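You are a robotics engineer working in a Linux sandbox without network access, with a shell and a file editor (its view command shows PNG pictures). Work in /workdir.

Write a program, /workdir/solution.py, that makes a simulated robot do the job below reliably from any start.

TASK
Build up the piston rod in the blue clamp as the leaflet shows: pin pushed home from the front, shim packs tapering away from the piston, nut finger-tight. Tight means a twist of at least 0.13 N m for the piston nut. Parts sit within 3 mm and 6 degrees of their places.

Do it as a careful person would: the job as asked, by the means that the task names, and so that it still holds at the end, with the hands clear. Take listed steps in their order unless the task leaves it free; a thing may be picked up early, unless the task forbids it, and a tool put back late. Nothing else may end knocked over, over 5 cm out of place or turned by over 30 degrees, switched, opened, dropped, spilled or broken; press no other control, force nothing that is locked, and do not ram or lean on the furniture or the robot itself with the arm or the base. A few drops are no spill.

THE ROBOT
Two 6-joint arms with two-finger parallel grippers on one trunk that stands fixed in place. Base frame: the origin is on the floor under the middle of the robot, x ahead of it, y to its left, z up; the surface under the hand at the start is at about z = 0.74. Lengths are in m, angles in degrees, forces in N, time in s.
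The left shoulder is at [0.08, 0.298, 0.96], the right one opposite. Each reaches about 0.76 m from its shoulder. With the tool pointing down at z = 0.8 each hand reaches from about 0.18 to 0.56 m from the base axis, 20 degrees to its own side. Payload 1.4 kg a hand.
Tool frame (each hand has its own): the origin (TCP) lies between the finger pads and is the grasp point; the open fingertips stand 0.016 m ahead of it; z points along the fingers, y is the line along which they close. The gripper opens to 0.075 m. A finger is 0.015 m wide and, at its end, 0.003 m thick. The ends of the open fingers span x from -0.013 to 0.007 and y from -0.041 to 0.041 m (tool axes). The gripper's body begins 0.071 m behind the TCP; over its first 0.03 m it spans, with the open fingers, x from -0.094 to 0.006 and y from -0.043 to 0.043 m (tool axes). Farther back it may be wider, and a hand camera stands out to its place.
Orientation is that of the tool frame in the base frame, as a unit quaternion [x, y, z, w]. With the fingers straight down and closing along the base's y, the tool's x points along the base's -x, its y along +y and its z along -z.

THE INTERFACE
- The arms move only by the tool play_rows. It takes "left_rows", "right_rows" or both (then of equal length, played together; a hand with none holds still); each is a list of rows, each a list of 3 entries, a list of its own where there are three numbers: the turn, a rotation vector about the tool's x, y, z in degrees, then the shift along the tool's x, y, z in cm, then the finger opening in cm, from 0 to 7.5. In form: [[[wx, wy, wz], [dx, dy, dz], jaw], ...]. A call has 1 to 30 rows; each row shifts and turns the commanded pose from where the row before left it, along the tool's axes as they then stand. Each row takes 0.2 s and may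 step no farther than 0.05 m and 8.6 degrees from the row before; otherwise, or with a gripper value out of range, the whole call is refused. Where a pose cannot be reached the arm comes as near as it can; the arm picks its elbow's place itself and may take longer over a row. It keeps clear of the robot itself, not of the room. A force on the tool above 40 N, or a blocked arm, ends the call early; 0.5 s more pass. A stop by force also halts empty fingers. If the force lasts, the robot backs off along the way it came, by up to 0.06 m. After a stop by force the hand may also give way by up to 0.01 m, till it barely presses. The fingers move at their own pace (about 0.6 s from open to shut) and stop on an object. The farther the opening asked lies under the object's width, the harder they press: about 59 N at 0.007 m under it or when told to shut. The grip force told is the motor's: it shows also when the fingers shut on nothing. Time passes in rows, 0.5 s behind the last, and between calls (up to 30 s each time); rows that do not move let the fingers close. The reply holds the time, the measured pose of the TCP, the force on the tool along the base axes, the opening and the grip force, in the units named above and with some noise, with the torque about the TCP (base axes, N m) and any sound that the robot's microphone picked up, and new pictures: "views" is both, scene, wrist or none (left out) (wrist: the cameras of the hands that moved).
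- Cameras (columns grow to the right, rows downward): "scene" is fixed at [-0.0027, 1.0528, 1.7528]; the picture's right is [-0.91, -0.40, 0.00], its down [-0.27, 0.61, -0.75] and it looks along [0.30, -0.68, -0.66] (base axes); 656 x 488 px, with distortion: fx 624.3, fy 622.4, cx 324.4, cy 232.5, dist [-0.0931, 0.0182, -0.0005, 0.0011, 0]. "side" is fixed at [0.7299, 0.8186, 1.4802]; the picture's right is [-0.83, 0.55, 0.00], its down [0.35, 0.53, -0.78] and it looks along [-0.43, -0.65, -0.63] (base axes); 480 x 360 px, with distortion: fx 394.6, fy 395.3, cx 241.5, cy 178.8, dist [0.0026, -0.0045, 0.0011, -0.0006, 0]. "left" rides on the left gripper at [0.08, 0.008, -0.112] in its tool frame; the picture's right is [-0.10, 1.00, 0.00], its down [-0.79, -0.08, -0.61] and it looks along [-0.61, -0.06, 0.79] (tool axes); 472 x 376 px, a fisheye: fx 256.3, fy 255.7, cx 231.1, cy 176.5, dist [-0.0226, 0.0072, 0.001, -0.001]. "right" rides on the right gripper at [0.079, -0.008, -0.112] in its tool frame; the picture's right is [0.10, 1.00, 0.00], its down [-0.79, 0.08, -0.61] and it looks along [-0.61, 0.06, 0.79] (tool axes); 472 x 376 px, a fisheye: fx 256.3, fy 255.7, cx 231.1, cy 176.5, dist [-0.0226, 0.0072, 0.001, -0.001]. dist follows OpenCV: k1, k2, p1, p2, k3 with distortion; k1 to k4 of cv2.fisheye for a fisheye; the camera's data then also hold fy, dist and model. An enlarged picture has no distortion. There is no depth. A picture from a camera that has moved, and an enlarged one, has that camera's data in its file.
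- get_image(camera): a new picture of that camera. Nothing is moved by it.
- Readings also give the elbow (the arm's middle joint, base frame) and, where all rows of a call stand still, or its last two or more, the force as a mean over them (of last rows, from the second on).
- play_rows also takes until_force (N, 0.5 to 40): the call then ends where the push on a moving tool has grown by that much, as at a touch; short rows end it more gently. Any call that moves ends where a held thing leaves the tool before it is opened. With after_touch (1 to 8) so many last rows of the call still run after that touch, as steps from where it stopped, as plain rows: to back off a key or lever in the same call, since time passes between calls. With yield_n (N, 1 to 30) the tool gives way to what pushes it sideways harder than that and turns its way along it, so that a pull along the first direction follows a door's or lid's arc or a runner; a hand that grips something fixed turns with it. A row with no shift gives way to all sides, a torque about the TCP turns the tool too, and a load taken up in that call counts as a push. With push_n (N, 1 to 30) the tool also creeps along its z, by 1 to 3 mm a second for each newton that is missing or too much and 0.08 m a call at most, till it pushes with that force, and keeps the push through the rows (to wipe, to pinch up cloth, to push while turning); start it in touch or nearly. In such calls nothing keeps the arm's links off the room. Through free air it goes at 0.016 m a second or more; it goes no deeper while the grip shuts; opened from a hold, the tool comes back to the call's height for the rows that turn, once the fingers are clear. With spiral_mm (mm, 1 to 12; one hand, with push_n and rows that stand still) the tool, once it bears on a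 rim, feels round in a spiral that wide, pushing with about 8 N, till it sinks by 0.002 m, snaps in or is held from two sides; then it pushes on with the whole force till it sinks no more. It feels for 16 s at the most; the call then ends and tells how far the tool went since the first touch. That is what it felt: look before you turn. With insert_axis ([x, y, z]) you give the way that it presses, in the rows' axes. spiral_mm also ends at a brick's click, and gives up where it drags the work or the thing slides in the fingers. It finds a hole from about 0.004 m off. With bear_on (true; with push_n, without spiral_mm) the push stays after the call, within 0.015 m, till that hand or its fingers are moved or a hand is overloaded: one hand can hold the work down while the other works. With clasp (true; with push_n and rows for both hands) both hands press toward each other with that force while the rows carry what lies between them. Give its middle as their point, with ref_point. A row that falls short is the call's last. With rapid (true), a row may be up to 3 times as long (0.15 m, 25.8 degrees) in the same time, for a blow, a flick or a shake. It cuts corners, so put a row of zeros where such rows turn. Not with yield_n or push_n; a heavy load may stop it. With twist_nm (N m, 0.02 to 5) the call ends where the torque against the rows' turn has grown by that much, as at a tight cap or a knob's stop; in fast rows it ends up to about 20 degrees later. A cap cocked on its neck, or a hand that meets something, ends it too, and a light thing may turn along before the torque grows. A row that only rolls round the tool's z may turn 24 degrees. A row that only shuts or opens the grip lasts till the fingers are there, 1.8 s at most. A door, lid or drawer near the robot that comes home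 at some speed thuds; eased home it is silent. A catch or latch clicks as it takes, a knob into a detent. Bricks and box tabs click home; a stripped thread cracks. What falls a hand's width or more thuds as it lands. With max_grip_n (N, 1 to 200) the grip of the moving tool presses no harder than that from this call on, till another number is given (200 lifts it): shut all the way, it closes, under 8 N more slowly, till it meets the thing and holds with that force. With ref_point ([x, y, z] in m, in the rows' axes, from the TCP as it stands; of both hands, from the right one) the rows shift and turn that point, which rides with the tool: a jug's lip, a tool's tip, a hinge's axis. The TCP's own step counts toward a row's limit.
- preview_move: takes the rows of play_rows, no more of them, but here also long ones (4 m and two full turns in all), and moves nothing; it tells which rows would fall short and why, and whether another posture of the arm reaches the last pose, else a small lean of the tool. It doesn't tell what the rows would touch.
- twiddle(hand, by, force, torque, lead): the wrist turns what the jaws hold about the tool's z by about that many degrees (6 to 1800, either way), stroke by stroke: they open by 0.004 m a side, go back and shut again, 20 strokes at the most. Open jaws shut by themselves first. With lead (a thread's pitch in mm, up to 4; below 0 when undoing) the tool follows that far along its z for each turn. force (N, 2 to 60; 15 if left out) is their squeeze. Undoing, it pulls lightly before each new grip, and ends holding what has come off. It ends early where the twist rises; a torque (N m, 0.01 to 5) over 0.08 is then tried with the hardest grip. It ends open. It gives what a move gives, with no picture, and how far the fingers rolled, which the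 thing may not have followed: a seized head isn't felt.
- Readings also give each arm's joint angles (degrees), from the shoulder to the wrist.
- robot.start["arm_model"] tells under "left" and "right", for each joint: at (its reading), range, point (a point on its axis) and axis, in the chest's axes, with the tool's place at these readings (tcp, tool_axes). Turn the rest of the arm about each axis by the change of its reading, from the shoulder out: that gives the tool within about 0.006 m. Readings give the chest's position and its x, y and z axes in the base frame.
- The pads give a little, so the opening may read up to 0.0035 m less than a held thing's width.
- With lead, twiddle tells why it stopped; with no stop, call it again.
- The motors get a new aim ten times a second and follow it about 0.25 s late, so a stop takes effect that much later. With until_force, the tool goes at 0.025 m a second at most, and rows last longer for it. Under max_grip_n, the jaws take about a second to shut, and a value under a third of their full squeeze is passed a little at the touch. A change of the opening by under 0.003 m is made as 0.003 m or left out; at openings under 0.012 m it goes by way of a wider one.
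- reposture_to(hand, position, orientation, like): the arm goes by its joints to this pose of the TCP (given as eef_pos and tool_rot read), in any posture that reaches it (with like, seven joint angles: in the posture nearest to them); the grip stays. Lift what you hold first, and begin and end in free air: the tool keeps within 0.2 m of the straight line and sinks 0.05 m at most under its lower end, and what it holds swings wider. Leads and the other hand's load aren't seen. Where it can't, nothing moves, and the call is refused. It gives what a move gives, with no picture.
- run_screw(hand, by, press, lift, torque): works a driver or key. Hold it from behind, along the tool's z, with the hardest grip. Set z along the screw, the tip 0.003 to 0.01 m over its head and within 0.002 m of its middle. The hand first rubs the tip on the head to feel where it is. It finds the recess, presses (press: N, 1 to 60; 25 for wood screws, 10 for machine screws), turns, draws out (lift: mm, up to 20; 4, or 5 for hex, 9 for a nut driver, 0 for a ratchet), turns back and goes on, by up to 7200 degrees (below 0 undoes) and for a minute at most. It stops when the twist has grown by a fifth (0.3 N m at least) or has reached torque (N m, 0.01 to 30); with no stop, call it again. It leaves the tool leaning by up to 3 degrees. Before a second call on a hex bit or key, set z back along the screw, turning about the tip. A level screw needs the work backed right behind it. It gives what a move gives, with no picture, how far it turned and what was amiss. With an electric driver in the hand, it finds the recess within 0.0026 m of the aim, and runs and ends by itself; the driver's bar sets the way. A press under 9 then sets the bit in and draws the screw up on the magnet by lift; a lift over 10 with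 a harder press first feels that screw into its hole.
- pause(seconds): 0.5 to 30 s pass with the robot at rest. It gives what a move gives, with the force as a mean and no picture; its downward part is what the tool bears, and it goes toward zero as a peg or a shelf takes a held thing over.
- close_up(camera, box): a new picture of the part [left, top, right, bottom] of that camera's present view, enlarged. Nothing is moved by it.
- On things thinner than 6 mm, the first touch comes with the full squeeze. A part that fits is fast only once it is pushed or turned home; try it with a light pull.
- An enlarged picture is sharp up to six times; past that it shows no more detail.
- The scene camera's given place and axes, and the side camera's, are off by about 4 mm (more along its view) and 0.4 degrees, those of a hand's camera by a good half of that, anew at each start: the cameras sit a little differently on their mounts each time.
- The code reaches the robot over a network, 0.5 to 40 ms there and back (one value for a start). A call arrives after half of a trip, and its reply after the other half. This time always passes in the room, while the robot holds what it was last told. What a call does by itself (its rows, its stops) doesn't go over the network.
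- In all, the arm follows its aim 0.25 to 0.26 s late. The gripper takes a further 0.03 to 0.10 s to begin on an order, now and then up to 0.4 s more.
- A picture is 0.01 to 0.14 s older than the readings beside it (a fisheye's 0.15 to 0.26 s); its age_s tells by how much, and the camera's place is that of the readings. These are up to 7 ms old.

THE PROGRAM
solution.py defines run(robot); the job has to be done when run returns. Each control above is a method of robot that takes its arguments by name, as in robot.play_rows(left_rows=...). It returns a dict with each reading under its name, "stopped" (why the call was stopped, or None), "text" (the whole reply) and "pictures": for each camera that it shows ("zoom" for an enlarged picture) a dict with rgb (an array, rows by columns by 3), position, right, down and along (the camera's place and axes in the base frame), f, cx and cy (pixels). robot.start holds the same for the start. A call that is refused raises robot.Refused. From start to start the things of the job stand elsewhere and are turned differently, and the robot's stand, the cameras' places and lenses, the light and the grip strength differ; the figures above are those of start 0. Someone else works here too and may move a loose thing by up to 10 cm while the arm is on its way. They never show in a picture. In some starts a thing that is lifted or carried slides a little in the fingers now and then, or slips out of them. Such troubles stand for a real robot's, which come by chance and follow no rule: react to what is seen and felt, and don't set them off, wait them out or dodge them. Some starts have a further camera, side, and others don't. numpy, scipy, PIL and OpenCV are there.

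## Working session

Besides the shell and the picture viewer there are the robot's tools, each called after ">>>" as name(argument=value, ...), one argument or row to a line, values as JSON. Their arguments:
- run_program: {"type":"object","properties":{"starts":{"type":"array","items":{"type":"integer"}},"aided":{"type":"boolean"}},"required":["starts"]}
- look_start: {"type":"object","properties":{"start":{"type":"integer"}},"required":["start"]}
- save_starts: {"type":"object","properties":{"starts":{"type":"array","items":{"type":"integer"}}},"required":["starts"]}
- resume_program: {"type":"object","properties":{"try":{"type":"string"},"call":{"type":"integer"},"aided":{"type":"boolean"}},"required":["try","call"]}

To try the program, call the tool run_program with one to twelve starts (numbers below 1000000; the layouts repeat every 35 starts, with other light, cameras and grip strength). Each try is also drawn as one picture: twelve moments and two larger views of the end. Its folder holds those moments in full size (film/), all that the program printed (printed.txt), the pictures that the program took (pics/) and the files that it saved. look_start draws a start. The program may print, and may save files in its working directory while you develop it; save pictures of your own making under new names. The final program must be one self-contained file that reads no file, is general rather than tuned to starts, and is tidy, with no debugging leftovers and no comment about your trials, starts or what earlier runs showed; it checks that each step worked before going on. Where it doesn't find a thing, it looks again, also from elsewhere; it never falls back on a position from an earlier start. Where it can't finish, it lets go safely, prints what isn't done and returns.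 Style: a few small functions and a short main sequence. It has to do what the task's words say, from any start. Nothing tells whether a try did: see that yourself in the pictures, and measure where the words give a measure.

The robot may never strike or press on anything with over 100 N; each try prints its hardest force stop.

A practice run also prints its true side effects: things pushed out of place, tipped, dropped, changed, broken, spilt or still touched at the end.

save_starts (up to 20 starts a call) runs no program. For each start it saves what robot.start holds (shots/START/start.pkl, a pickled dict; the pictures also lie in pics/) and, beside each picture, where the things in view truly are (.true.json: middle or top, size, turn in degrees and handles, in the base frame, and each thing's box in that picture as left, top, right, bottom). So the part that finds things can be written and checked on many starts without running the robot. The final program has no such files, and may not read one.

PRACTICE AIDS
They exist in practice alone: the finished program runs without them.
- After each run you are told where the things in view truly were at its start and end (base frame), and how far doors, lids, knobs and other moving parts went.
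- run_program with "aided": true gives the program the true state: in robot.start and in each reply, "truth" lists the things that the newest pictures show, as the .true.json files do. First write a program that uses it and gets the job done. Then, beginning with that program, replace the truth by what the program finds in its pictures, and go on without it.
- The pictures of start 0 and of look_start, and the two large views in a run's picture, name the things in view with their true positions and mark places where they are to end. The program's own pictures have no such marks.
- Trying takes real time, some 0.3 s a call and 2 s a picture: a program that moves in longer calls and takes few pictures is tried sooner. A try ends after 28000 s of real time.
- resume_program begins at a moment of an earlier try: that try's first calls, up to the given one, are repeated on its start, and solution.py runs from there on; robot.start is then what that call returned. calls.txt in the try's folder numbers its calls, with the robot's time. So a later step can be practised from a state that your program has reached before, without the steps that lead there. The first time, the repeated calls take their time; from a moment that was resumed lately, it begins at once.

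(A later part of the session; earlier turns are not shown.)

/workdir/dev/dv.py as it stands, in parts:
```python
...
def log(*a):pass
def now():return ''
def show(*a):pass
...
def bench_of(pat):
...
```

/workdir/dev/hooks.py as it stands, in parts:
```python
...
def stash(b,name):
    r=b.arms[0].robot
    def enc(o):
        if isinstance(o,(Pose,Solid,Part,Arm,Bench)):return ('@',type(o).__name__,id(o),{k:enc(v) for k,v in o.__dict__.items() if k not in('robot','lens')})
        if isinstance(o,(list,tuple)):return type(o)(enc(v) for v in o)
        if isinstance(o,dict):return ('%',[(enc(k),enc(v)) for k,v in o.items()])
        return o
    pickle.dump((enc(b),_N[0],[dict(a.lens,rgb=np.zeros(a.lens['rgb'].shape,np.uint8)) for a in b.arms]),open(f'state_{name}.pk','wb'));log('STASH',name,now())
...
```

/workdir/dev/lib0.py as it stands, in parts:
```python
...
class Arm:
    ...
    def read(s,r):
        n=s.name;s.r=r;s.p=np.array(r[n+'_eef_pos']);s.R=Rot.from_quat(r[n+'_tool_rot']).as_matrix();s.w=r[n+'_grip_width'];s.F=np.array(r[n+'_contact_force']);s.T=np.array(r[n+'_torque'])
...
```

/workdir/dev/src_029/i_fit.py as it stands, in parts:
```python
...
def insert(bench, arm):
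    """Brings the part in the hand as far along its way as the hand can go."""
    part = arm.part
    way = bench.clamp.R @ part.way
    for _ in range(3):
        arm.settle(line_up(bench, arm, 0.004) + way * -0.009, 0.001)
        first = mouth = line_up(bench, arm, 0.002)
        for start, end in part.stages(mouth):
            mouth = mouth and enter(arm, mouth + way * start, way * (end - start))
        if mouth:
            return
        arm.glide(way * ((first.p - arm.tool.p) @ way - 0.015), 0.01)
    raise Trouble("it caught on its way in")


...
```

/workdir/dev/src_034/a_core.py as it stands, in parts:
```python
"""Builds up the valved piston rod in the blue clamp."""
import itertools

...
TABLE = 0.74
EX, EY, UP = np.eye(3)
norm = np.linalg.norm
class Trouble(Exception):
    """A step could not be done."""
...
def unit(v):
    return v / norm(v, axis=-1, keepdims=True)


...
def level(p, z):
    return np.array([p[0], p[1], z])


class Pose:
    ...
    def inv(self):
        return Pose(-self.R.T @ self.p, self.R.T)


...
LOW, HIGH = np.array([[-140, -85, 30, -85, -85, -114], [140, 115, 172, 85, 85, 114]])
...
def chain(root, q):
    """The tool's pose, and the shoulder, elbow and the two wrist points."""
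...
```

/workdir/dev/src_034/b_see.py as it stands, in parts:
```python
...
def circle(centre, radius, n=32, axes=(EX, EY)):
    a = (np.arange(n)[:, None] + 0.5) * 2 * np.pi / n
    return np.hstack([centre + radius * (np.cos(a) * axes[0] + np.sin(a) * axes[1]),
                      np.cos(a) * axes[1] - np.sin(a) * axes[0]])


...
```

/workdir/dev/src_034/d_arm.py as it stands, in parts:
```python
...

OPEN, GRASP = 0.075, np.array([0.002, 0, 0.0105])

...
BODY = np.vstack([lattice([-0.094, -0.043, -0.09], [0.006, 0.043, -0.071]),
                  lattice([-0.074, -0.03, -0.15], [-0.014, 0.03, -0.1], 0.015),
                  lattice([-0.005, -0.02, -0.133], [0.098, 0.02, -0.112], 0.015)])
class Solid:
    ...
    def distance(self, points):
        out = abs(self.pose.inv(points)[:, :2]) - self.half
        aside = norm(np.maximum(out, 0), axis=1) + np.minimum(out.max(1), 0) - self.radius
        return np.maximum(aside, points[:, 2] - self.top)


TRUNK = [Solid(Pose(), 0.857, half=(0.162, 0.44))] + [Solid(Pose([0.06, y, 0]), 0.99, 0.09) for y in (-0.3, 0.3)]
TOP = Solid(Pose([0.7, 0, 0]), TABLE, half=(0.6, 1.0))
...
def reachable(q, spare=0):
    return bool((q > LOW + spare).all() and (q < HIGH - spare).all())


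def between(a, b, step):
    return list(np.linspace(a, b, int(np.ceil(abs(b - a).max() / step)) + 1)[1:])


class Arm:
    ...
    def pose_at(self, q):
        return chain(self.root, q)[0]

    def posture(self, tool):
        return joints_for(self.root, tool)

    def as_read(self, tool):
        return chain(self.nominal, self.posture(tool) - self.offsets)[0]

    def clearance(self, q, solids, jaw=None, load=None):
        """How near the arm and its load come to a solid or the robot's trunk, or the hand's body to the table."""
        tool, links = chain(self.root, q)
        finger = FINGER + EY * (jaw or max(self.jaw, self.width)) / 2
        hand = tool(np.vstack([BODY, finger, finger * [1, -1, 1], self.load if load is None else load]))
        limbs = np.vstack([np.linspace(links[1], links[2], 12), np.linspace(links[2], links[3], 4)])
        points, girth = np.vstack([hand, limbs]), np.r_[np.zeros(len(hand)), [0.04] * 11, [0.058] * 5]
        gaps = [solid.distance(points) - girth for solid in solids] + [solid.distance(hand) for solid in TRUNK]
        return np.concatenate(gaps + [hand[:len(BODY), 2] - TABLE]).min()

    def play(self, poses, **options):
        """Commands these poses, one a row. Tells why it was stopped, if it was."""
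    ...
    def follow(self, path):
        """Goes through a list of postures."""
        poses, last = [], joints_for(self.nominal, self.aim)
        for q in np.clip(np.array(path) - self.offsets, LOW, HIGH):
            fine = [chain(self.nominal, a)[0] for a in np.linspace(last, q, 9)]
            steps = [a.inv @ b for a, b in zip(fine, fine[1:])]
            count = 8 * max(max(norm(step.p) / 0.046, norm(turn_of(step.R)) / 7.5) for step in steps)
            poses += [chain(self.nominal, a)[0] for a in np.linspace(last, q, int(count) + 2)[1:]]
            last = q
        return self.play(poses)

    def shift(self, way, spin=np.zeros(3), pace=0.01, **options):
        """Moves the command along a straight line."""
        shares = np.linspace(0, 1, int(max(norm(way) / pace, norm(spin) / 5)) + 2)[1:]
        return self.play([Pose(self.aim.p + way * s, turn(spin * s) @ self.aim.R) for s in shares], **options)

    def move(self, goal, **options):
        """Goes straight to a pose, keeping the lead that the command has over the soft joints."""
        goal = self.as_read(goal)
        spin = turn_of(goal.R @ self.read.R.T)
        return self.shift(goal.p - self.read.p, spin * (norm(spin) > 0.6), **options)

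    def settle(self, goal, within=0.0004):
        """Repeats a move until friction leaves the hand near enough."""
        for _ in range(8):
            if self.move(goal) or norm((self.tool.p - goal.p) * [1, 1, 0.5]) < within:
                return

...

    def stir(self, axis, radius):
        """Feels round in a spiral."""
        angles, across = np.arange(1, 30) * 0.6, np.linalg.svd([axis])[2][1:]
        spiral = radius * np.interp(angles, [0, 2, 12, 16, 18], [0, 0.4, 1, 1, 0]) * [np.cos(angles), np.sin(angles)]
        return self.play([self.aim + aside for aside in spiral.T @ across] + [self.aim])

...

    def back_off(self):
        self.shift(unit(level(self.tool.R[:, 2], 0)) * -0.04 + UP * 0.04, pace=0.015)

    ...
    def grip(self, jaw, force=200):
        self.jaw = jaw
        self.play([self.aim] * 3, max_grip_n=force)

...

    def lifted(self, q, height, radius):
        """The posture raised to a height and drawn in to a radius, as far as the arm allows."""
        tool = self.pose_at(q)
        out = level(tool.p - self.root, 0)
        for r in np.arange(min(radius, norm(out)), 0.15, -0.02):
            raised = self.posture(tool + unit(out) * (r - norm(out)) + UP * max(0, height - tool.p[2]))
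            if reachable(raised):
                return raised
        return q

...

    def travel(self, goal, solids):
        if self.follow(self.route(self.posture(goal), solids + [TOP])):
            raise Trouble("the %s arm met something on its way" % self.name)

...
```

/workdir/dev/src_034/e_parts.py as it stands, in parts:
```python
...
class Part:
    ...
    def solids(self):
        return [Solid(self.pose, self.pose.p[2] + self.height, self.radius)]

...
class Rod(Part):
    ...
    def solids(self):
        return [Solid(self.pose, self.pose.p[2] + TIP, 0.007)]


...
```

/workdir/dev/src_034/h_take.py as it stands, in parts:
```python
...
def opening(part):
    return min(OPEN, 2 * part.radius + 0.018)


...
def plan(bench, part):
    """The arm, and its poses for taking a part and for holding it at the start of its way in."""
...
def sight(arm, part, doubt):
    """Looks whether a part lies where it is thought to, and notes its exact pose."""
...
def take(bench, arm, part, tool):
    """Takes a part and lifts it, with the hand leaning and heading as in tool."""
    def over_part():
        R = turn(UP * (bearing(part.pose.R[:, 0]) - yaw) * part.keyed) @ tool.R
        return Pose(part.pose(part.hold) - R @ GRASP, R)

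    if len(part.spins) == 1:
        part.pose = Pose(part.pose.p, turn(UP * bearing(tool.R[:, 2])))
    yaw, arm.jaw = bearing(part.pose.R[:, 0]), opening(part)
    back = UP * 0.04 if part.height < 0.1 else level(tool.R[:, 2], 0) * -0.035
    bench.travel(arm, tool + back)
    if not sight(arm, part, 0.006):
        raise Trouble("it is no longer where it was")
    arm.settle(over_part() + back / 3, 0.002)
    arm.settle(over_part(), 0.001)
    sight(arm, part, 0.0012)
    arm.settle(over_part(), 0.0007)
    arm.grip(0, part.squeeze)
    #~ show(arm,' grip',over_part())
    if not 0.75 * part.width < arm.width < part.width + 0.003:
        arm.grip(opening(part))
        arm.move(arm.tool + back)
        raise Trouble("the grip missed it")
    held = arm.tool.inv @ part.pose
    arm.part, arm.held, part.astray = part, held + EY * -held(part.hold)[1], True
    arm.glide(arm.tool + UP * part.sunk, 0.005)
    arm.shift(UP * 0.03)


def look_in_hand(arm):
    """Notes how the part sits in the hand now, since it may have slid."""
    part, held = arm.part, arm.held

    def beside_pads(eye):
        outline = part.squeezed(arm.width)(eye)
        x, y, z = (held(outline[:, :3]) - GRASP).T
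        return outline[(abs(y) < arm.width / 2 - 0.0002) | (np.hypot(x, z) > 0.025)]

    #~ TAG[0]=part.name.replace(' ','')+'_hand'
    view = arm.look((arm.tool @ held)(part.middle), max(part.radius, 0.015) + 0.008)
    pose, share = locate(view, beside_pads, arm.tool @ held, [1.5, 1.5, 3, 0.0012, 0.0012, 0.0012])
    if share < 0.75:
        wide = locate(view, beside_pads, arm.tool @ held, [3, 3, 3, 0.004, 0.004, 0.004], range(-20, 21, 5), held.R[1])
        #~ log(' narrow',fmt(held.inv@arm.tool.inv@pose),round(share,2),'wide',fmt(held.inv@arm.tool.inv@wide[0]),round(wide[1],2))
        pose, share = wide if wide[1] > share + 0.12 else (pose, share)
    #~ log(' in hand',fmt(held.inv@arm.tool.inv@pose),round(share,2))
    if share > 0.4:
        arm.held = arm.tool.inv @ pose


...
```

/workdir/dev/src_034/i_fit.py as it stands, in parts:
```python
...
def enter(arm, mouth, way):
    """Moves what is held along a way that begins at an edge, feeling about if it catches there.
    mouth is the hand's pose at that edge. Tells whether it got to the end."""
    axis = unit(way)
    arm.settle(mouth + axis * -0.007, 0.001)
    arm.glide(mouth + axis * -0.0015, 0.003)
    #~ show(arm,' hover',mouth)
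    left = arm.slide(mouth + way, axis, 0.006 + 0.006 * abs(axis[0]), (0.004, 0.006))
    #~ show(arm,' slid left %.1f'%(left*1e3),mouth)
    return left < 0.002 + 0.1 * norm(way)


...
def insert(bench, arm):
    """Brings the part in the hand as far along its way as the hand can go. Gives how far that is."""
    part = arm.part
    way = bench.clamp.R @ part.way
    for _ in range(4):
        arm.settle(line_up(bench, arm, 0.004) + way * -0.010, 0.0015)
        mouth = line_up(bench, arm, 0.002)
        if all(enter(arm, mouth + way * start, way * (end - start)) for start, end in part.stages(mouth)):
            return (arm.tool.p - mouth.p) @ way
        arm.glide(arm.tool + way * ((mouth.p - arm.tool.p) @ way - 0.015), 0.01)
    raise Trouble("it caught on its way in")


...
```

```bash
cd /workdir/dev; python3 - <<'E'
import re
p='src/d_arm.py';s=open(p).read()
a=s.index('    def lifted(self');b=s.index('    def travel(self')
s=s[:a]+'''    def ascent(self, q, height, radius):
        """The postures on a straight way up to a height and to a radius from the shoulder, as far as the arm allows."""
        tool = self.pose_at(q)
        out = level(tool.p - self.root, 0)
        for r in np.arange(radius or norm(out), 0.15, -0.02):
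            way = unit(out) * (r - norm(out)) + UP * max(0, height - tool.p[2])
            if reachable(self.posture(tool + way)):
                shares = np.linspace(0, 1, int(np.ceil(norm(way) / 0.08)) + 1)
                return [np.clip(self.posture(tool + way * share), LOW, HIGH) for share in shares]
        return [q]

    def route(self, goal, solids):
        """A short way to a posture that keeps clear of the solids: up, across and down."""
        ends = [(q, self.clearance(q, solids) - 0.004) for q in (self.joints, goal)]
        ups, downs = ({tuple(map(tuple, self.ascent(q, height, radius))) for radius in (None, 0.42, 0.3)
                       for height in (0, 0.83, 0.88, 0.95, 1.03, 1.08, 1.14)} for q, _ in ends)
        ways = sorted((up + down[::-1] for up in ups for down in downs), key=lambda way: abs(np.diff(way, axis=0)).max(1).sum())

        @functools.cache
        def is_clear(a, b, margin):
            return all(self.clearance(q, solids) > min([margin] + [least + 0.001 * abs(q - end).max() for end, least in ends])
                       for q in between(np.array(a), np.array(b), 2.0))

        for margin, way in itertools.product((0.03, 0.015, 0.006), ways):
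            if all(is_clear(a, b, margin) for a, b in zip(way, way[1:])):
                return way[1:]
        raise Trouble("no clear way for the %s arm" % self.name)

'''+s[b:]
s=s.replace('''        gaps = [solid.distance(points) - girth for solid in solids] + [solid.distance(hand) for solid in TRUNK]
        return np.concatenate(gaps + [hand[:len(BODY), 2] - TABLE]).min()''','''        lowest = (points[:, 2] - girth).min()
        gaps = [solid.distance(points) - girth for solid in solids if solid.top > lowest - 0.04]
        return np.concatenate(gaps + [solid.distance(hand) for solid in TRUNK] + [hand[:len(BODY), 2] - TABLE]).min()''')
s=s.replace('''    return list(np.linspace(a, b, int(np.ceil(abs(b - a).max() / step)) + 1)[1:])''','''    """Postures on the way from a to b, those near the middle first."""
    way = np.linspace(a, b, int(np.ceil(abs(b - a).max() / step)) + 1)[1:]
    return np.vstack([way[4::8], np.delete(way, np.s_[4::8], 0)])''').replace('those near the middle first','a coarse choice first')
a=s.index('    def stir(self');b=s.index('    def back_off')
s=s[:a]+'''    def bracing(self, axis):
        """The sideways lead that keeps the soft arm from skidding, for each unit by which it presses along an axis."""
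        tool, q = self.tool, self.joints
        levers = np.array([self.pose_at(q + nudge).p - tool.p for nudge in np.eye(6) / 10])
        give = levers.T / STIFFNESS @ levers @ axis
        return give / (give @ axis) - axis

    def stir(self, axis, radius):
        """Feels round in a circle."""
        angles, across = np.arange(1, 16) * 0.6, np.linalg.svd([axis])[2][1:]
        loop = radius * np.interp(angles, [0, 1.8, 8, 9.6], [0, 1, 1, 0]) * [np.cos(angles), np.sin(angles)]
        return self.play([self.aim + aside for aside in loop.T @ across] + [self.aim])

    def slide(self, goal, axis, lead, stirs=()):
        """Pushes along an axis toward a pose. Where the command runs ahead by lead, it feels round with each
        of the stirs in turn, and then eases off. Gives what is left of the way."""
        start, asked, braced, stirs, bracing = self.tool.p, 0, 0, list(stirs), self.bracing(axis)
        while True:
            gap, done = goal.p - self.tool.p, (self.tool.p - start) @ axis
            left, aside, lag = gap @ axis, gap - gap @ axis * axis, asked - done
            if left < 0.0012 or (lag > lead and not (stirs and left > 0.003)):
                break
            more = 0 if lag > lead else min(left + 0.001, 0.003 if done < 0.008 or lag > 0.003 else 0.012)
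            brace = max(lag + more * (lag > 0.003) - 0.002, 0)
            way = axis * more + bracing * (brace - braced) + aside * (1 - 0.0012 / max(norm(aside), 0.0012))
            asked, braced = asked + more, brace
            if self.shift(way, pace=0.0065) or (not more and self.stir(axis, stirs.pop(0))):
                return (goal.p - self.tool.p) @ axis
        if lag > 0.004:
            self.shift(axis * (0.002 - lag) - bracing * braced)
        return left

'''+s[b:]
s=s.replace('OPEN, GRASP = 0.075, np.array([0.002, 0, 0.0105])','OPEN, GRASP, STIFFNESS = 0.075, np.array([0.002, 0, 0.0105]), np.array([80, 80, 80, 15, 12, 10])')
s=s.replace('''            fine = [chain(self.nominal, a)[0]''','''            if abs(q - last).max() < 0.01 and poses:
                continue
            fine = [chain(self.nominal, a)[0]''')
open(p,'w').write(s)
p='src/a_core.py';s=open(p).read();s=s.replace('import itertools','import functools\nimport itertools');open(p,'w').write(s)
p='src/i_fit.py';s=open(p).read();s=s.replace('(0.004, 0.006))','(0.003, 0.004, 0.0055))')
s=s.replace(''' as far along its way as the hand can go. Gives how far that is."""''',''' as far along its way as the hand can go."""''').replace('            return (arm.tool.p - mouth.p) @ way\n','            return\n')
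open(p,'w').write(s)
E
cat > t_r.py <<'E'
from dv import *
for s in (15,20):
    b=bench_of(f'032_start{s}/state_rod.pk');p=b.pin;arm,tool,put=plan(b,p)
    arm.read=arm.as_read(tool+UP*.036);arm.part=p;arm.held=tool.inv@p.pose;arm.jaw=0;arm.width=.0204
    g=arm.posture(put+p.way*-.016+UP*.004);S=b.solids(p)+[TOP];q=arm.joints
    t=time.time();w=arm.route(g,S);print(time.time()-t,[(arm.pose_at(np.array(x)).p.round(2),round(arm.clearance(np.array(x),S),3)) for x in w],arm.bracing(-UP),arm.bracing(EX))
E
python3 t_r.py; grep -n "slid\|hover" ../runs/032_start*/log.txt | head -0; sed -n 1,60p z2.py
```

```text
3.280121326446533 [(array([0.38, 0.3 , 0.83]), np.float64(0.039)), (array([0.26, 0.08, 0.95]), np.float64(0.03)), (array([0.26, 0.08, 0.88]), np.float64(0.03)), (array([0.26, 0.08, 0.8 ]), np.float64(0.013))] [-1.217  -0.0268  0.    ] [0.     0.0161 0.3706]
3.4914298057556152 [(array([0.47, 0.28, 0.88]), np.float64(0.02)), (array([0.27, 0.08, 0.95]), np.float64(0.035)), (array([0.27, 0.08, 0.88]), np.float64(0.032)), (array([0.27, 0.08, 0.8 ]), np.float64(0.014))] [-0.8621  0.0384  0.    ] [ 0.     -0.0182  0.4198]
def trial(bench,arm):
    part=arm.part
    if part is not bench.rod or getattr(bench,'tried',0):return
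    bench.tried=1;rng=np.random.default_rng(int(bench.clamp.p[0]*1e5));way=-UP
    arm.settle(line_up(bench,arm,.004)+UP*.01,.0015)
    for k,S in enumerate('ABCABCABCABCDD'):
        if k%3==0:mouth0=line_up(bench,arm,.002)
        off=np.r_[rng.normal(0,.0007,2),0];yaw=rng.normal(0,1.0)
        foot=mouth0@arm.held;t0=_T[0];n0=_N[0]
        d=foot.R@np.array([-1,1,0])
        tilt=np.cross(UP,d)*{'A':0,'B':1.5,'C':2.5,'D':0}[S]
        mouth=Pose(foot.p+off+(-d*.0012 if S=='C' else 0),turn(tilt)@turn(UP*yaw)@foot.R)@arm.held.inv
        arm.settle(mouth+UP*.007,.001);arm.glide(mouth+UP*.0015,.003);e=(arm.tool.p-mouth.p)*1e3
        goal=mouth+UP*-.009;stage=0
        if S=='D':
            r=arm.robot.play_rows(**{arm.name+'_rows':[[[0,0,0],[0,0,0],0]]*3},push_n=6,spiral_mm=4,insert_axis=(arm.read.R.T@way).tolist());arm.note(r);arm.aim=arm.read
            left=(goal.p-arm.tool.p)@way
        else:
            left=arm.slide(goal,way,.005)
            for rad in (.004,.006):
                if left<.003:break
                stage+=1;arm.shift(way*.004)
                if S=='C' and stage==1:arm.shift(d*.006,pace=.0015);arm.shift(d*-.004)
                else:arm.stir(way,rad)
                left=arm.slide(Pose(level(arm.tool.p,goal.p[2]),goal.R),way,.003)
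        log('TRIAL',S,'ok' if left<.003 else 'FAIL',stage,'left %.1f'%(left*1e3),'off',(off*1e3).round(1)[:2],'yaw %.1f'%yaw,'hov',e.round(1),'end',(((arm.tool@arm.held).p-foot.p)*1e3).round(1),'t %.0f'%(_T[0]-t0))
        arm.glide(Pose(level(arm.tool.p,mouth.p[2]+.006),arm.tool.R),.008);arm.settle(mouth0+UP*.012,.002)
def build(bench):
    bench.arms[1].park([UNKNOWN])
    bench.clamp = measure_arms(bench.arms, bench.clamp)
    bench.survey()
    for part in bench.loose[:2]:
        install(bench, part);stash(bench,part.name)
```

```bash
cd /workdir/dev; python3 - <<'E'
p='src/d_arm.py';s=open(p).read()
s=s.replace('return give / (give @ axis) - axis','return 0.8 * (give / (give @ axis) - axis)')
open(p,'w').write(s)
p='src/h_take.py';s=open(p).read()
a=s.index('    arm.settle(over_part(), 0.001)\n');b=s.index('    held = arm.tool.inv @ part.pose')
s=s[:a]+'''    for trim in UP * [[0], [-0.002], [0.002]]:
        arm.settle(over_part() + trim, 0.001)
        sight(arm, part, 0.0012)
        arm.settle(over_part() + trim, 0.0007)
        arm.grip(0, part.squeeze)
        #~ show(arm,' grip',over_part())
        if 0.75 * part.width < arm.width < part.width + 0.003:
            break
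        arm.grip(opening(part))
    else:
        arm.move(arm.tool + back)
        raise Trouble("the grip missed it")
'''+s[b:]
s=s.replace("max(part.radius, 0.015) + 0.008)","max(part.radius, 0.015, min(part.height, 0.044) / 2) + 0.008)")
open(p,'w').write(s)
E
cat > y0.py <<'E'
_install=install;_fails=[]
def install(bench,part):
    if _T[0]>3300 or len(_fails)>1 or time.time()-_T[1]>6500: raise Trouble('dev limit')
    try:_install(bench,part)
    except Trouble as t:
        log('FAILED',t,now());_fails.append(part.name);stash(bench,'fail'+part.name.replace(' ',''))
        if not part.on_rod or part is bench.nut:raise
        part.pose=None;bench.loose.remove(part)
        for p in bench.loose:
            if p.name in('stop plate','nut'):break
            p.home=p.home+UP*-part.height;p.depth+=part.height
def screw_nut_down(bench,f=screw_nut_down):
    if _fails:raise Trouble('skipped '+str(_fails))
    f(bench)
E
python3 build.py y0.py; python3 -c "
import sys;sys.argv=['x']
from dv import *
print(UP * [[0], [-0.002], [0.002]])"; (python3 feas.py $(seq 0 34) > /workdir/tmp/feas1.txt 2>&1 &)
```

```text
[[ 0.     0.     0.   ]
 [-0.    -0.    -0.002]
 [ 0.     0.     0.002]]
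```

>>> run_program(
  starts=[11,12,13,15,17,18,19,20,23,24],
)

```text
start 11: the program ran to its end; ended at 1327 s after 1218 calls; force stops 0; side effects: none; picture: runs/035_start11/film.png
truly, at the start (base frame, m): eyed piston rod middle [0.573, 0.205, 0.852], turned -79.0 degrees; clamp pin middle [0.592, 0.107, 0.772], turned -79.0 degrees; bump washer middle [0.533, -0.214, 0.763], turned -96.0 degrees; bump rubber middle [0.48, 0.465, 0.755], turned 26.0 degrees; end cover middle [0.371, -0.073, 0.746], turned 33.0 degrees; seal head middle [0.401, 0.079, 0.751], turned 9.0 degrees; rod seal middle [0.284, 0.327, 0.744], turned 147.0 degrees; seal keeper middle [0.382, -0.27, 0.763], turned -96.0 degrees; top-out spring middle [0.303, -0.026, 0.755], turned 68.0 degrees; spring collar middle [0.291, 0.147, 0.744], turned 164.0 degrees; stop plate middle [0.445, -0.35, 0.764], turned -96.0 degrees; small shim pack middle [0.525, -0.286, 0.763], turned -96.0 degrees; large shim pack middle [0.374, -0.342, 0.763], turned -96.0 degrees; banded piston middle [0.355, 0.159, 0.747], turned -24.0 degrees; large shim pack middle [0.453, -0.278, 0.763], turned -96.0 degrees; medium shim pack middle [0.389, -0.199, 0.763], turned -96.0 degrees
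truly, at the end (base frame, m): eyed piston rod middle [0.48, -0.02, 0.876], turned -92.0 degrees; clamp pin middle [0.468, -0.02, 0.788], turned -89.0 degrees; bump washer middle [0.48, -0.02, 0.811], turned -76.0 degrees; bump rubber middle [0.48, -0.02, 0.828], turned -51.0 degrees; end cover middle [0.48, -0.02, 0.849], turned 18.0 degrees; seal head middle [0.48, -0.02, 0.866], turned -5.0 degrees; rod seal middle [0.48, -0.02, 0.877], turned 107.0 degrees; seal keeper middle [0.48, -0.02, 0.883], turned -73.0 degrees; top-out spring middle [0.479, -0.02, 0.899], turned 85.0 degrees; spring collar middle [0.48, -0.02, 0.919], turned 132.0 degrees; stop plate middle [0.48, -0.02, 0.936], turned -59.0 degrees; small shim pack middle [0.48, -0.02, 0.939], turned -68.0 degrees; large shim pack middle [0.48, -0.02, 0.941], turned -59.0 degrees; banded piston middle [0.48, -0.02, 0.949], turned -143.0 degrees; large shim pack middle [0.48, -0.02, 0.957], turned -70.0 degrees; medium shim pack middle [0.48, -0.02, 0.959], turned -80.0 degrees

start 12: the program ran to its end; ended at 1201 s after 1145 calls; force stops 0; side effects: none; picture: runs/035_start12/film.png
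truly, at the start (base frame, m): eyed piston rod middle [0.429, 0.311, 0.852], turned -66.0 degrees; clamp pin middle [0.47, 0.22, 0.772], turned -66.0 degrees; bump washer middle [0.519, -0.213, 0.763], turned -84.0 degrees; bump rubber middle [0.373, 0.113, 0.755], turned 18.0 degrees; end cover middle [0.313, -0.067, 0.746], turned 80.0 degrees; seal head middle [0.262, 0.09, 0.751], turned 119.0 degrees; rod seal middle [0.556, -0.098, 0.744], turned 5.0 degrees; seal keeper middle [0.383, -0.301, 0.763], turned -84.0 degrees; top-out spring middle [0.287, 0.003, 0.755], turned -132.0 degrees; spring collar middle [0.267, 0.26, 0.744], turned 70.0 degrees; stop plate middle [0.463, -0.364, 0.764], turned -84.0 degrees; small shim pack middle [0.527, -0.285, 0.763], turned -84.0 degrees; large shim pack middle [0.391, -0.372, 0.763], turned -84.0 degrees; banded piston middle [0.275, 0.182, 0.747], turned -58.0 degrees; large shim pack middle [0.455, -0.293, 0.763], turned -84.0 degrees; medium shim pack middle [0.376, -0.229, 0.763], turned -84.0 degrees
truly, at the end (base frame, m): eyed piston rod middle [0.43, -0.02, 0.876], turned -90.0 degrees; clamp pin middle [0.419, -0.02, 0.788], turned -89.0 degrees; bump washer middle [0.43, -0.02, 0.811], turned -57.0 degrees; bump rubber middle [0.43, -0.02, 0.828], turned -14.0 degrees; end cover middle [0.43, -0.02, 0.849], turned 73.0 degrees; seal head middle [0.43, -0.02, 0.866], turned 84.0 degrees; rod seal middle [0.43, -0.02, 0.877], turned 20.0 degrees; seal keeper middle [0.43, -0.02, 0.883], turned -45.0 degrees; top-out spring middle [0.431, -0.02, 0.899], turned -158.0 degrees; spring collar middle [0.43, -0.02, 0.919], turned 35.0 degrees; stop plate middle [0.43, -0.02, 0.936], turned -37.0 degrees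; small shim pack middle [0.43, -0.02, 0.939], turned -48.0 degrees; large shim pack middle [0.391, -0.372, 0.763], turned -84.0 degrees; banded piston middle [0.43, -0.02, 0.947], turned -88.0 degrees; large shim pack middle [0.43, -0.02, 0.955], turned -45.0 degrees; medium shim pack middle [0.43, -0.02, 0.957], turned -63.0 degrees
Not done: skipped ['large blue shims'] | still loose: nothing

start 13: the program ran to its end; ended at 1321 s after 1209 calls; force stops 0; side effects: none; picture: runs/035_start13/film.png
truly, at the start (base frame, m): eyed piston rod middle [0.427, 0.345, 0.852], turned -57.0 degrees; clamp pin middle [0.483, 0.262, 0.772], turned -57.0 degrees; bump washer middle [0.565, -0.138, 0.763], turned -94.0 degrees; bump rubber middle [0.292, 0.545, 0.755], turned -88.0 degrees; end cover middle [0.593, 0.037, 0.746], turned -118.0 degrees; seal head middle [0.207, 0.402, 0.751], turned -135.0 degrees; rod seal middle [0.237, 0.076, 0.744], turned 172.0 degrees; seal keeper middle [0.416, -0.199, 0.763], turned -94.0 degrees; top-out spring middle [0.344, 0.043, 0.755], turned -40.0 degrees; spring collar middle [0.325, 0.113, 0.744], turned 162.0 degrees; stop plate middle [0.482, -0.276, 0.764], turned -94.0 degrees; small shim pack middle [0.559, -0.21, 0.763], turned -94.0 degrees; large shim pack middle [0.41, -0.271, 0.763], turned -94.0 degrees; banded piston middle [0.301, 0.232, 0.747], turned -95.0 degrees; large shim pack middle [0.488, -0.205, 0.763], turned -94.0 degrees; medium shim pack middle [0.421, -0.127, 0.763], turned -94.0 degrees
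truly, at the end (base frame, m): eyed piston rod middle [0.43, 0.08, 0.876], turned -90.0 degrees; clamp pin middle [0.419, 0.079, 0.788], turned -90.0 degrees; bump washer middle [0.43, 0.08, 0.811], turned -65.0 degrees; bump rubber middle [0.429, 0.08, 0.828], turned -167.0 degrees; end cover middle [0.43, 0.08, 0.849], turned -94.0 degrees; seal head middle [0.207, 0.402, 0.751], turned -135.0 degrees; rod seal middle [0.43, 0.08, 0.859], turned 133.0 degrees; seal keeper middle [0.43, 0.08, 0.865], turned -64.0 degrees; top-out spring middle [0.43, 0.08, 0.881], turned -25.0 degrees; spring collar middle [0.43, 0.08, 0.901], turned 152.0 degrees; stop plate middle [0.43, 0.08, 0.936], turned -51.0 degrees; small shim pack middle [0.43, 0.08, 0.939], turned -58.0 degrees; large shim pack middle [0.43, 0.08, 0.941], turned -52.0 degrees; banded piston middle [0.43, 0.08, 0.949], turned -115.0 degrees; large shim pack middle [0.43, 0.08, 0.957], turned -76.0 degrees; medium shim pack middle [0.43, 0.08, 0.959], turned -76.0 degrees
Not done: skipped ['seal head'] | still loose: nothing

start 15: the program ran to its end; ended at 1132 s after 1097 calls; force stops 0; side effects: none; picture: runs/035_start15/film.png
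truly, at the start (base frame, m): eyed piston rod middle [0.43, 0.397, 0.852], turned -94.0 degrees; clamp pin middle [0.424, 0.297, 0.772], turned -94.0 degrees; bump washer middle [0.341, -0.118, 0.763], turned -52.0 degrees; bump rubber middle [0.258, 0.114, 0.755], turned -40.0 degrees; end cover middle [0.488, 0.049, 0.746], turned 73.0 degrees; seal head middle [0.267, 0.533, 0.751], turned -37.0 degrees; rod seal middle [0.279, 0.05, 0.744], turned -90.0 degrees; seal keeper middle [0.272, -0.263, 0.763], turned -52.0 degrees; top-out spring middle [0.377, 0.21, 0.755], turned -75.0 degrees; spring collar middle [0.535, 0.251, 0.744], turned -155.0 degrees; stop plate middle [0.373, -0.276, 0.764], turned -52.0 degrees; small shim pack middle [0.385, -0.175, 0.763], turned -52.0 degrees; large shim pack middle [0.316, -0.32, 0.763], turned -52.0 degrees; banded piston middle [0.216, 0.306, 0.747], turned -99.0 degrees; large shim pack middle [0.328, -0.219, 0.763], turned -52.0 degrees; medium shim pack middle [0.227, -0.206, 0.763], turned -52.0 degrees
truly, at the end (base frame, m): eyed piston rod middle [0.38, 0.08, 0.876], turned -90.0 degrees; clamp pin middle [0.368, 0.08, 0.788], turned -90.0 degrees; bump washer middle [0.38, 0.08, 0.811], turned -36.0 degrees; bump rubber middle [0.38, 0.08, 0.828], turned -59.0 degrees; end cover middle [0.38, 0.08, 0.849], turned 74.0 degrees; seal head middle [0.38, 0.08, 0.866], turned -143.0 degrees; rod seal middle [0.38, 0.08, 0.877], turned -109.0 degrees; seal keeper middle [0.38, 0.08, 0.883], turned -16.0 degrees; top-out spring middle [0.38, 0.08, 0.899], turned -62.0 degrees; spring collar middle [0.38, 0.08, 0.919], turned 178.0 degrees; stop plate middle [0.38, 0.08, 0.936], turned -24.0 degrees; small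 shim pack middle [0.38, 0.08, 0.939], turned -30.0 degrees; large shim pack middle [0.38, 0.08, 0.941], turned -18.0 degrees; banded piston middle [0.216, 0.306, 0.747], turned -99.0 degrees; large shim pack middle [0.38, 0.08, 0.943], turned -22.0 degrees; medium shim pack middle [0.38, 0.08, 0.945], turned 8.0 degrees
Not done: skipped ['piston'] | still loose: nothing

start 17: the program ran to its end; ended at 1463 s after 1276 calls; force stops 0; side effects: none; picture: runs/035_start17/film.png
truly, at the start (base frame, m): eyed piston rod middle [0.588, 0.451, 0.852], turned -88.0 degrees; clamp pin middle [0.592, 0.351, 0.772], turned -88.0 degrees; bump washer middle [0.537, -0.059, 0.763], turned -97.0 degrees; bump rubber middle [0.39, 0.192, 0.755], turned 74.0 degrees; end cover middle [0.433, 0.264, 0.746], turned 8.0 degrees; seal head middle [0.29, 0.538, 0.751], turned 32.0 degrees; rod seal middle [0.35, 0.466, 0.744], turned -58.0 degrees; seal keeper middle [0.386, -0.112, 0.763], turned -97.0 degrees; top-out spring middle [0.366, 0.048, 0.755], turned -130.0 degrees; spring collar middle [0.298, 0.35, 0.744], turned -82.0 degrees; stop plate middle [0.448, -0.193, 0.764], turned -97.0 degrees; small shim pack middle [0.528, -0.13, 0.763], turned -97.0 degrees; large shim pack middle [0.377, -0.184, 0.763], turned -97.0 degrees; banded piston middle [0.351, 0.263, 0.747], turned -50.0 degrees; large shim pack middle [0.457, -0.121, 0.763], turned -97.0 degrees; medium shim pack middle [0.394, -0.041, 0.763], turned -97.0 degrees
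truly, at the end (base frame, m): eyed piston rod middle [0.504, 0.168, 0.759], turned -132.0 degrees; clamp pin middle [0.469, 0.13, 0.788], turned -90.0 degrees; bump washer middle [0.48, 0.128, 0.803], turned -82.0 degrees; bump rubber middle [0.48, 0.128, 0.82], turned 71.0 degrees; end cover middle [0.48, 0.13, 0.841], turned 15.0 degrees; seal head middle [0.483, 0.127, 0.858], turned -46.0 degrees; rod seal middle [0.483, 0.127, 0.869], turned -109.0 degrees; seal keeper middle [0.48, 0.128, 0.875], turned -67.0 degrees; top-out spring middle [0.475, 0.131, 0.891], turned -114.0 degrees; spring collar middle [0.481, 0.128, 0.911], turned -158.0 degrees; stop plate middle [0.48, 0.13, 0.917], turned -67.0 degrees; small shim pack middle [0.528, -0.13, 0.763], turned -97.0 degrees; large shim pack middle [0.377, -0.184, 0.763], turned -97.0 degrees; banded piston middle [0.351, 0.263, 0.747], turned -50.0 degrees; large shim pack middle [0.457, -0.121, 0.763], turned -97.0 degrees; medium shim pack middle [0.394, -0.041, 0.763], turned -97.0 degrees
Not done: dev limit | still loose: small blue shims, large blue shims, piston, large silver shims, medium silver shims, small silver shims, nut washer, nut

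start 18: the program ran to its end; ended at 1317 s after 1259 calls; force stops 0; side effects: none; picture: runs/035_start18/film.png
truly, at the start (base frame, m): eyed piston rod middle [0.474, 0.362, 0.852], turned -83.0 degrees; clamp pin middle [0.486, 0.262, 0.772], turned -83.0 degrees; bump washer middle [0.426, -0.162, 0.763], turned -103.0 degrees; bump rubber middle [0.329, 0.147, 0.755], turned -113.0 degrees; end cover middle [0.512, 0.126, 0.746], turned -42.0 degrees; seal head middle [0.294, 0.437, 0.751], turned -180.0 degrees; rod seal middle [0.333, 0.329, 0.744], turned 79.0 degrees; seal keeper middle [0.269, -0.2, 0.763], turned -103.0 degrees; top-out spring middle [0.375, 0.46, 0.755], turned 55.0 degrees; spring collar middle [0.527, 0.056, 0.744], turned -22.0 degrees; stop plate middle [0.323, -0.286, 0.764], turned -103.0 degrees; small shim pack middle [0.41, -0.232, 0.763], turned -103.0 degrees; large shim pack middle [0.253, -0.27, 0.763], turned -103.0 degrees; banded piston middle [0.315, 0.262, 0.747], turned 61.0 degrees; large shim pack middle [0.34, -0.216, 0.763], turned -103.0 degrees; medium shim pack middle [0.285, -0.13, 0.763], turned -103.0 degrees
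truly, at the end (base frame, m): eyed piston rod middle [0.43, 0.03, 0.876], turned -90.0 degrees; clamp pin middle [0.418, 0.03, 0.788], turned -89.0 degrees; bump washer middle [0.43, 0.03, 0.811], turned -84.0 degrees; bump rubber middle [0.43, 0.03, 0.828], turned -137.0 degrees; end cover middle [0.43, 0.03, 0.849], turned -77.0 degrees; seal head middle [0.43, 0.03, 0.866], turned 83.0 degrees; rod seal middle [0.43, 0.03, 0.877], turned 89.0 degrees; seal keeper middle [0.43, 0.03, 0.883], turned -71.0 degrees; top-out spring middle [0.43, 0.031, 0.899], turned -1.0 degrees; spring collar middle [0.43, 0.03, 0.919], turned -1.0 degrees; stop plate middle [0.43, 0.03, 0.936], turned -73.0 degrees; small shim pack middle [0.43, 0.03, 0.939], turned -60.0 degrees; large shim pack middle [0.253, -0.27, 0.763], turned -103.0 degrees; banded piston middle [0.43, 0.03, 0.947], turned 37.0 degrees; large shim pack middle [0.43, 0.03, 0.955], turned -76.0 degrees; medium shim pack middle [0.43, 0.03, 0.957], turned -76.0 degrees
Not done: skipped ['large blue shims'] | still loose: nothing

start 19: the program ran to its end; ended at 1374 s after 1259 calls; force stops 0; side effects: none; picture: runs/035_start19/film.png
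truly, at the start (base frame, m): eyed piston rod middle [0.496, 0.446, 0.852], turned -94.0 degrees; clamp pin middle [0.49, 0.347, 0.772], turned -94.0 degrees; bump washer middle [0.441, -0.098, 0.763], turned -106.0 degrees; bump rubber middle [0.278, 0.06, 0.755], turned 74.0 degrees; end cover middle [0.306, 0.543, 0.746], turned 153.0 degrees; seal head middle [0.361, 0.306, 0.751], turned 20.0 degrees; rod seal middle [0.254, 0.258, 0.744], turned 73.0 degrees; seal keeper middle [0.283, -0.128, 0.763], turned -106.0 degrees; top-out spring middle [0.223, 0.119, 0.755], turned 51.0 degrees; spring collar middle [0.515, 0.564, 0.744], turned -2.0 degrees; stop plate middle [0.332, -0.217, 0.764], turned -106.0 degrees; small shim pack middle [0.421, -0.167, 0.763], turned -106.0 degrees; large shim pack middle [0.263, -0.197, 0.763], turned -106.0 degrees; banded piston middle [0.274, 0.36, 0.747], turned -120.0 degrees; large shim pack middle [0.352, -0.148, 0.763], turned -106.0 degrees; medium shim pack middle [0.302, -0.059, 0.763], turned -106.0 degrees
truly, at the end (base frame, m): eyed piston rod middle [0.38, 0.13, 0.876], turned -90.0 degrees; clamp pin middle [0.368, 0.13, 0.788], turned -90.0 degrees; bump washer middle [0.381, 0.13, 0.811], turned -94.0 degrees; bump rubber middle [0.38, 0.13, 0.828], turned 63.0 degrees; end cover middle [0.38, 0.13, 0.849], turned 72.0 degrees; seal head middle [0.38, 0.13, 0.866], turned -9.0 degrees; rod seal middle [0.38, 0.13, 0.877], turned 26.0 degrees; seal keeper middle [0.381, 0.13, 0.883], turned -71.0 degrees; top-out spring middle [0.381, 0.131, 0.899], turned 12.0 degrees; spring collar middle [0.455, 0.323, 0.764], turned 9.0 degrees; stop plate middle [0.381, 0.13, 0.936], turned -71.0 degrees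; small shim pack middle [0.381, 0.13, 0.939], turned -80.0 degrees; large shim pack middle [0.381, 0.13, 0.941], turned -65.0 degrees; banded piston middle [0.38, 0.13, 0.949], turned 147.0 degrees; large shim pack middle [0.38, 0.13, 0.957], turned -76.0 degrees; medium shim pack middle [0.328, 0.013, 0.741], turned 138.0 degrees
Not done: skipped ['spring collar'] | still loose: nothing

start 20: the program ran to its end; ended at 1447 s after 1274 calls; force stops 0; side effects: none; picture: runs/035_start20/film.png
truly, at the start (base frame, m): eyed piston rod middle [0.496, 0.377, 0.852], turned -86.0 degrees; clamp pin middle [0.504, 0.277, 0.772], turned -86.0 degrees; bump washer middle [0.472, -0.152, 0.763], turned -111.0 degrees; bump rubber middle [0.211, 0.304, 0.755], turned -61.0 degrees; end cover middle [0.258, 0.029, 0.746], turned -124.0 degrees; seal head middle [0.313, 0.406, 0.751], turned -157.0 degrees; rod seal middle [0.196, -0.036, 0.744], turned -142.0 degrees; seal keeper middle [0.312, -0.167, 0.763], turned -111.0 degrees; top-out spring middle [0.438, 0.471, 0.755], turned 80.0 degrees; spring collar middle [0.23, 0.398, 0.744], turned 53.0 degrees; stop plate middle [0.353, -0.26, 0.764], turned -111.0 degrees; small shim pack middle [0.446, -0.219, 0.763], turned -111.0 degrees; large shim pack middle [0.286, -0.234, 0.763], turned -111.0 degrees; banded piston middle [0.36, 0.246, 0.747], turned 127.0 degrees; large shim pack middle [0.379, -0.193, 0.763], turned -111.0 degrees; medium shim pack middle [0.337, -0.1, 0.763], turned -111.0 degrees
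truly, at the end (base frame, m): eyed piston rod middle [0.38, 0.08, 0.876], turned -92.0 degrees; clamp pin middle [0.368, 0.08, 0.788], turned -89.0 degrees; bump washer middle [0.38, 0.08, 0.811], turned -99.0 degrees; bump rubber middle [0.38, 0.08, 0.828], turned -139.0 degrees; end cover middle [0.38, 0.08, 0.849], turned -155.0 degrees; seal head middle [0.38, 0.08, 0.866], turned 113.0 degrees; rod seal middle [0.38, 0.08, 0.877], turned -28.0 degrees; seal keeper middle [0.38, 0.08, 0.883], turned -85.0 degrees; top-out spring middle [0.38, 0.081, 0.899], turned 18.0 degrees; spring collar middle [0.38, 0.08, 0.919], turned -75.0 degrees; stop plate middle [0.38, 0.08, 0.936], turned -70.0 degrees; small shim pack middle [0.38, 0.08, 0.939], turned -79.0 degrees; large shim pack middle [0.38, 0.08, 0.941], turned -79.0 degrees; banded piston middle [0.38, 0.08, 0.949], turned 100.0 degrees; large shim pack middle [0.38, 0.08, 0.957], turned -83.0 degrees; medium shim pack middle [0.38, 0.08, 0.959], turned -93.0 degrees

start 23: the program ran to its end; ended at 1512 s after 1468 calls; force stops 0; side effects: none; picture: runs/035_start23/film.png
truly, at the start (base frame, m): eyed piston rod middle [0.49, 0.364, 0.852], turned -118.0 degrees; clamp pin middle [0.444, 0.275, 0.772], turned -118.0 degrees; bump washer middle [0.453, -0.197, 0.763], turned -99.0 degrees; bump rubber middle [0.299, 0.121, 0.755], turned 163.0 degrees; end cover middle [0.487, 0.543, 0.746], turned 164.0 degrees; seal head middle [0.244, 0.529, 0.751], turned 64.0 degrees; rod seal middle [0.349, 0.466, 0.744], turned 163.0 degrees; seal keeper middle [0.3, -0.246, 0.763], turned -99.0 degrees; top-out spring middle [0.479, 0.173, 0.755], turned -57.0 degrees;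 spring collar middle [0.279, 0.308, 0.744], turned -125.0 degrees; stop plate middle [0.36, -0.329, 0.764], turned -99.0 degrees; small shim pack middle [0.442, -0.268, 0.763], turned -99.0 degrees; large shim pack middle [0.289, -0.317, 0.763], turned -99.0 degrees; banded piston middle [0.274, 0.2, 0.747], turned -86.0 degrees; large shim pack middle [0.371, -0.257, 0.763], turned -99.0 degrees; medium shim pack middle [0.311, -0.175, 0.763], turned -99.0 degrees
truly, at the end (base frame, m): eyed piston rod middle [0.43, 0.03, 0.876], turned -90.0 degrees; clamp pin middle [0.418, 0.03, 0.788], turned -90.0 degrees; bump washer middle [0.453, -0.197, 0.763], turned -99.0 degrees; bump rubber middle [0.43, 0.03, 0.825], turned 177.0 degrees; end cover middle [0.43, 0.03, 0.846], turned 117.0 degrees; seal head middle [0.43, 0.03, 0.863], turned -53.0 degrees; rod seal middle [0.43, 0.03, 0.874], turned 97.0 degrees; seal keeper middle [0.43, 0.03, 0.88], turned -67.0 degrees; top-out spring middle [0.43, 0.03, 0.897], turned -65.0 degrees; spring collar middle [0.43, 0.03, 0.916], turned -165.0 degrees; stop plate middle [0.43, 0.03, 0.936], turned -52.0 degrees; small shim pack middle [0.43, 0.03, 0.939], turned -62.0 degrees; large shim pack middle [0.43, 0.03, 0.941], turned -64.0 degrees; banded piston middle [0.43, 0.03, 0.949], turned -112.0 degrees; large shim pack middle [0.43, 0.03, 0.957], turned -72.0 degrees; medium shim pack middle [0.43, 0.03, 0.959], turned -73.0 degrees
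Not done: nut: it was not found | still loose: nut

start 24: the program ran to its end; ended at 1102 s after 1081 calls; force stops 0; side effects: none; picture: runs/035_start24/film.png
truly, at the start (base frame, m): eyed piston rod middle [0.56, 0.272, 0.852], turned -74.0 degrees; clamp pin middle [0.589, 0.177, 0.772], turned -74.0 degrees; bump washer middle [0.566, -0.221, 0.763], turned -80.0 degrees; bump rubber middle [0.42, 0.423, 0.755], turned -159.0 degrees; end cover middle [0.375, 0.009, 0.746], turned -164.0 degrees; seal head middle [0.589, 0.021, 0.751], turned -59.0 degrees; rod seal middle [0.289, -0.144, 0.744], turned 125.0 degrees; seal keeper middle [0.437, -0.317, 0.763], turned -80.0 degrees; top-out spring middle [0.376, -0.139, 0.755], turned -132.0 degrees; spring collar middle [0.345, 0.294, 0.744], turned -165.0 degrees; stop plate middle [0.52, -0.375, 0.764], turned -80.0 degrees; small shim pack middle [0.578, -0.292, 0.763], turned -80.0 degrees; large shim pack middle [0.449, -0.388, 0.763], turned -80.0 degrees; banded piston middle [0.454, 0.232, 0.747], turned -113.0 degrees; large shim pack middle [0.508, -0.304, 0.763], turned -80.0 degrees; medium shim pack middle [0.424, -0.246, 0.763], turned -80.0 degrees
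truly, at the end (base frame, m): eyed piston rod middle [0.48, -0.02, 0.876], turned -92.0 degrees; clamp pin middle [0.468, -0.02, 0.788], turned -91.0 degrees; bump washer middle [0.48, -0.02, 0.811], turned -56.0 degrees; bump rubber middle [0.48, -0.02, 0.828], turned 149.0 degrees; end cover middle [0.48, -0.02, 0.849], turned -160.0 degrees; seal head middle [0.48, -0.02, 0.866], turned -51.0 degrees; rod seal middle [0.48, -0.02, 0.877], turned 148.0 degrees; seal keeper middle [0.48, -0.02, 0.883], turned -46.0 degrees; top-out spring middle [0.48, -0.019, 0.899], turned -117.0 degrees; spring collar middle [0.48, -0.02, 0.919], turned 171.0 degrees; stop plate middle [0.48, -0.02, 0.936], turned -39.0 degrees; small shim pack middle [0.48, -0.02, 0.939], turned -49.0 degrees; large shim pack middle [0.48, -0.02, 0.941], turned -36.0 degrees; banded piston middle [0.48, -0.02, 0.949], turned -144.0 degrees; large shim pack middle [0.48, -0.02, 0.957], turned -49.0 degrees; medium shim pack middle [0.48, -0.02, 0.959], turned -60.0 degrees
```

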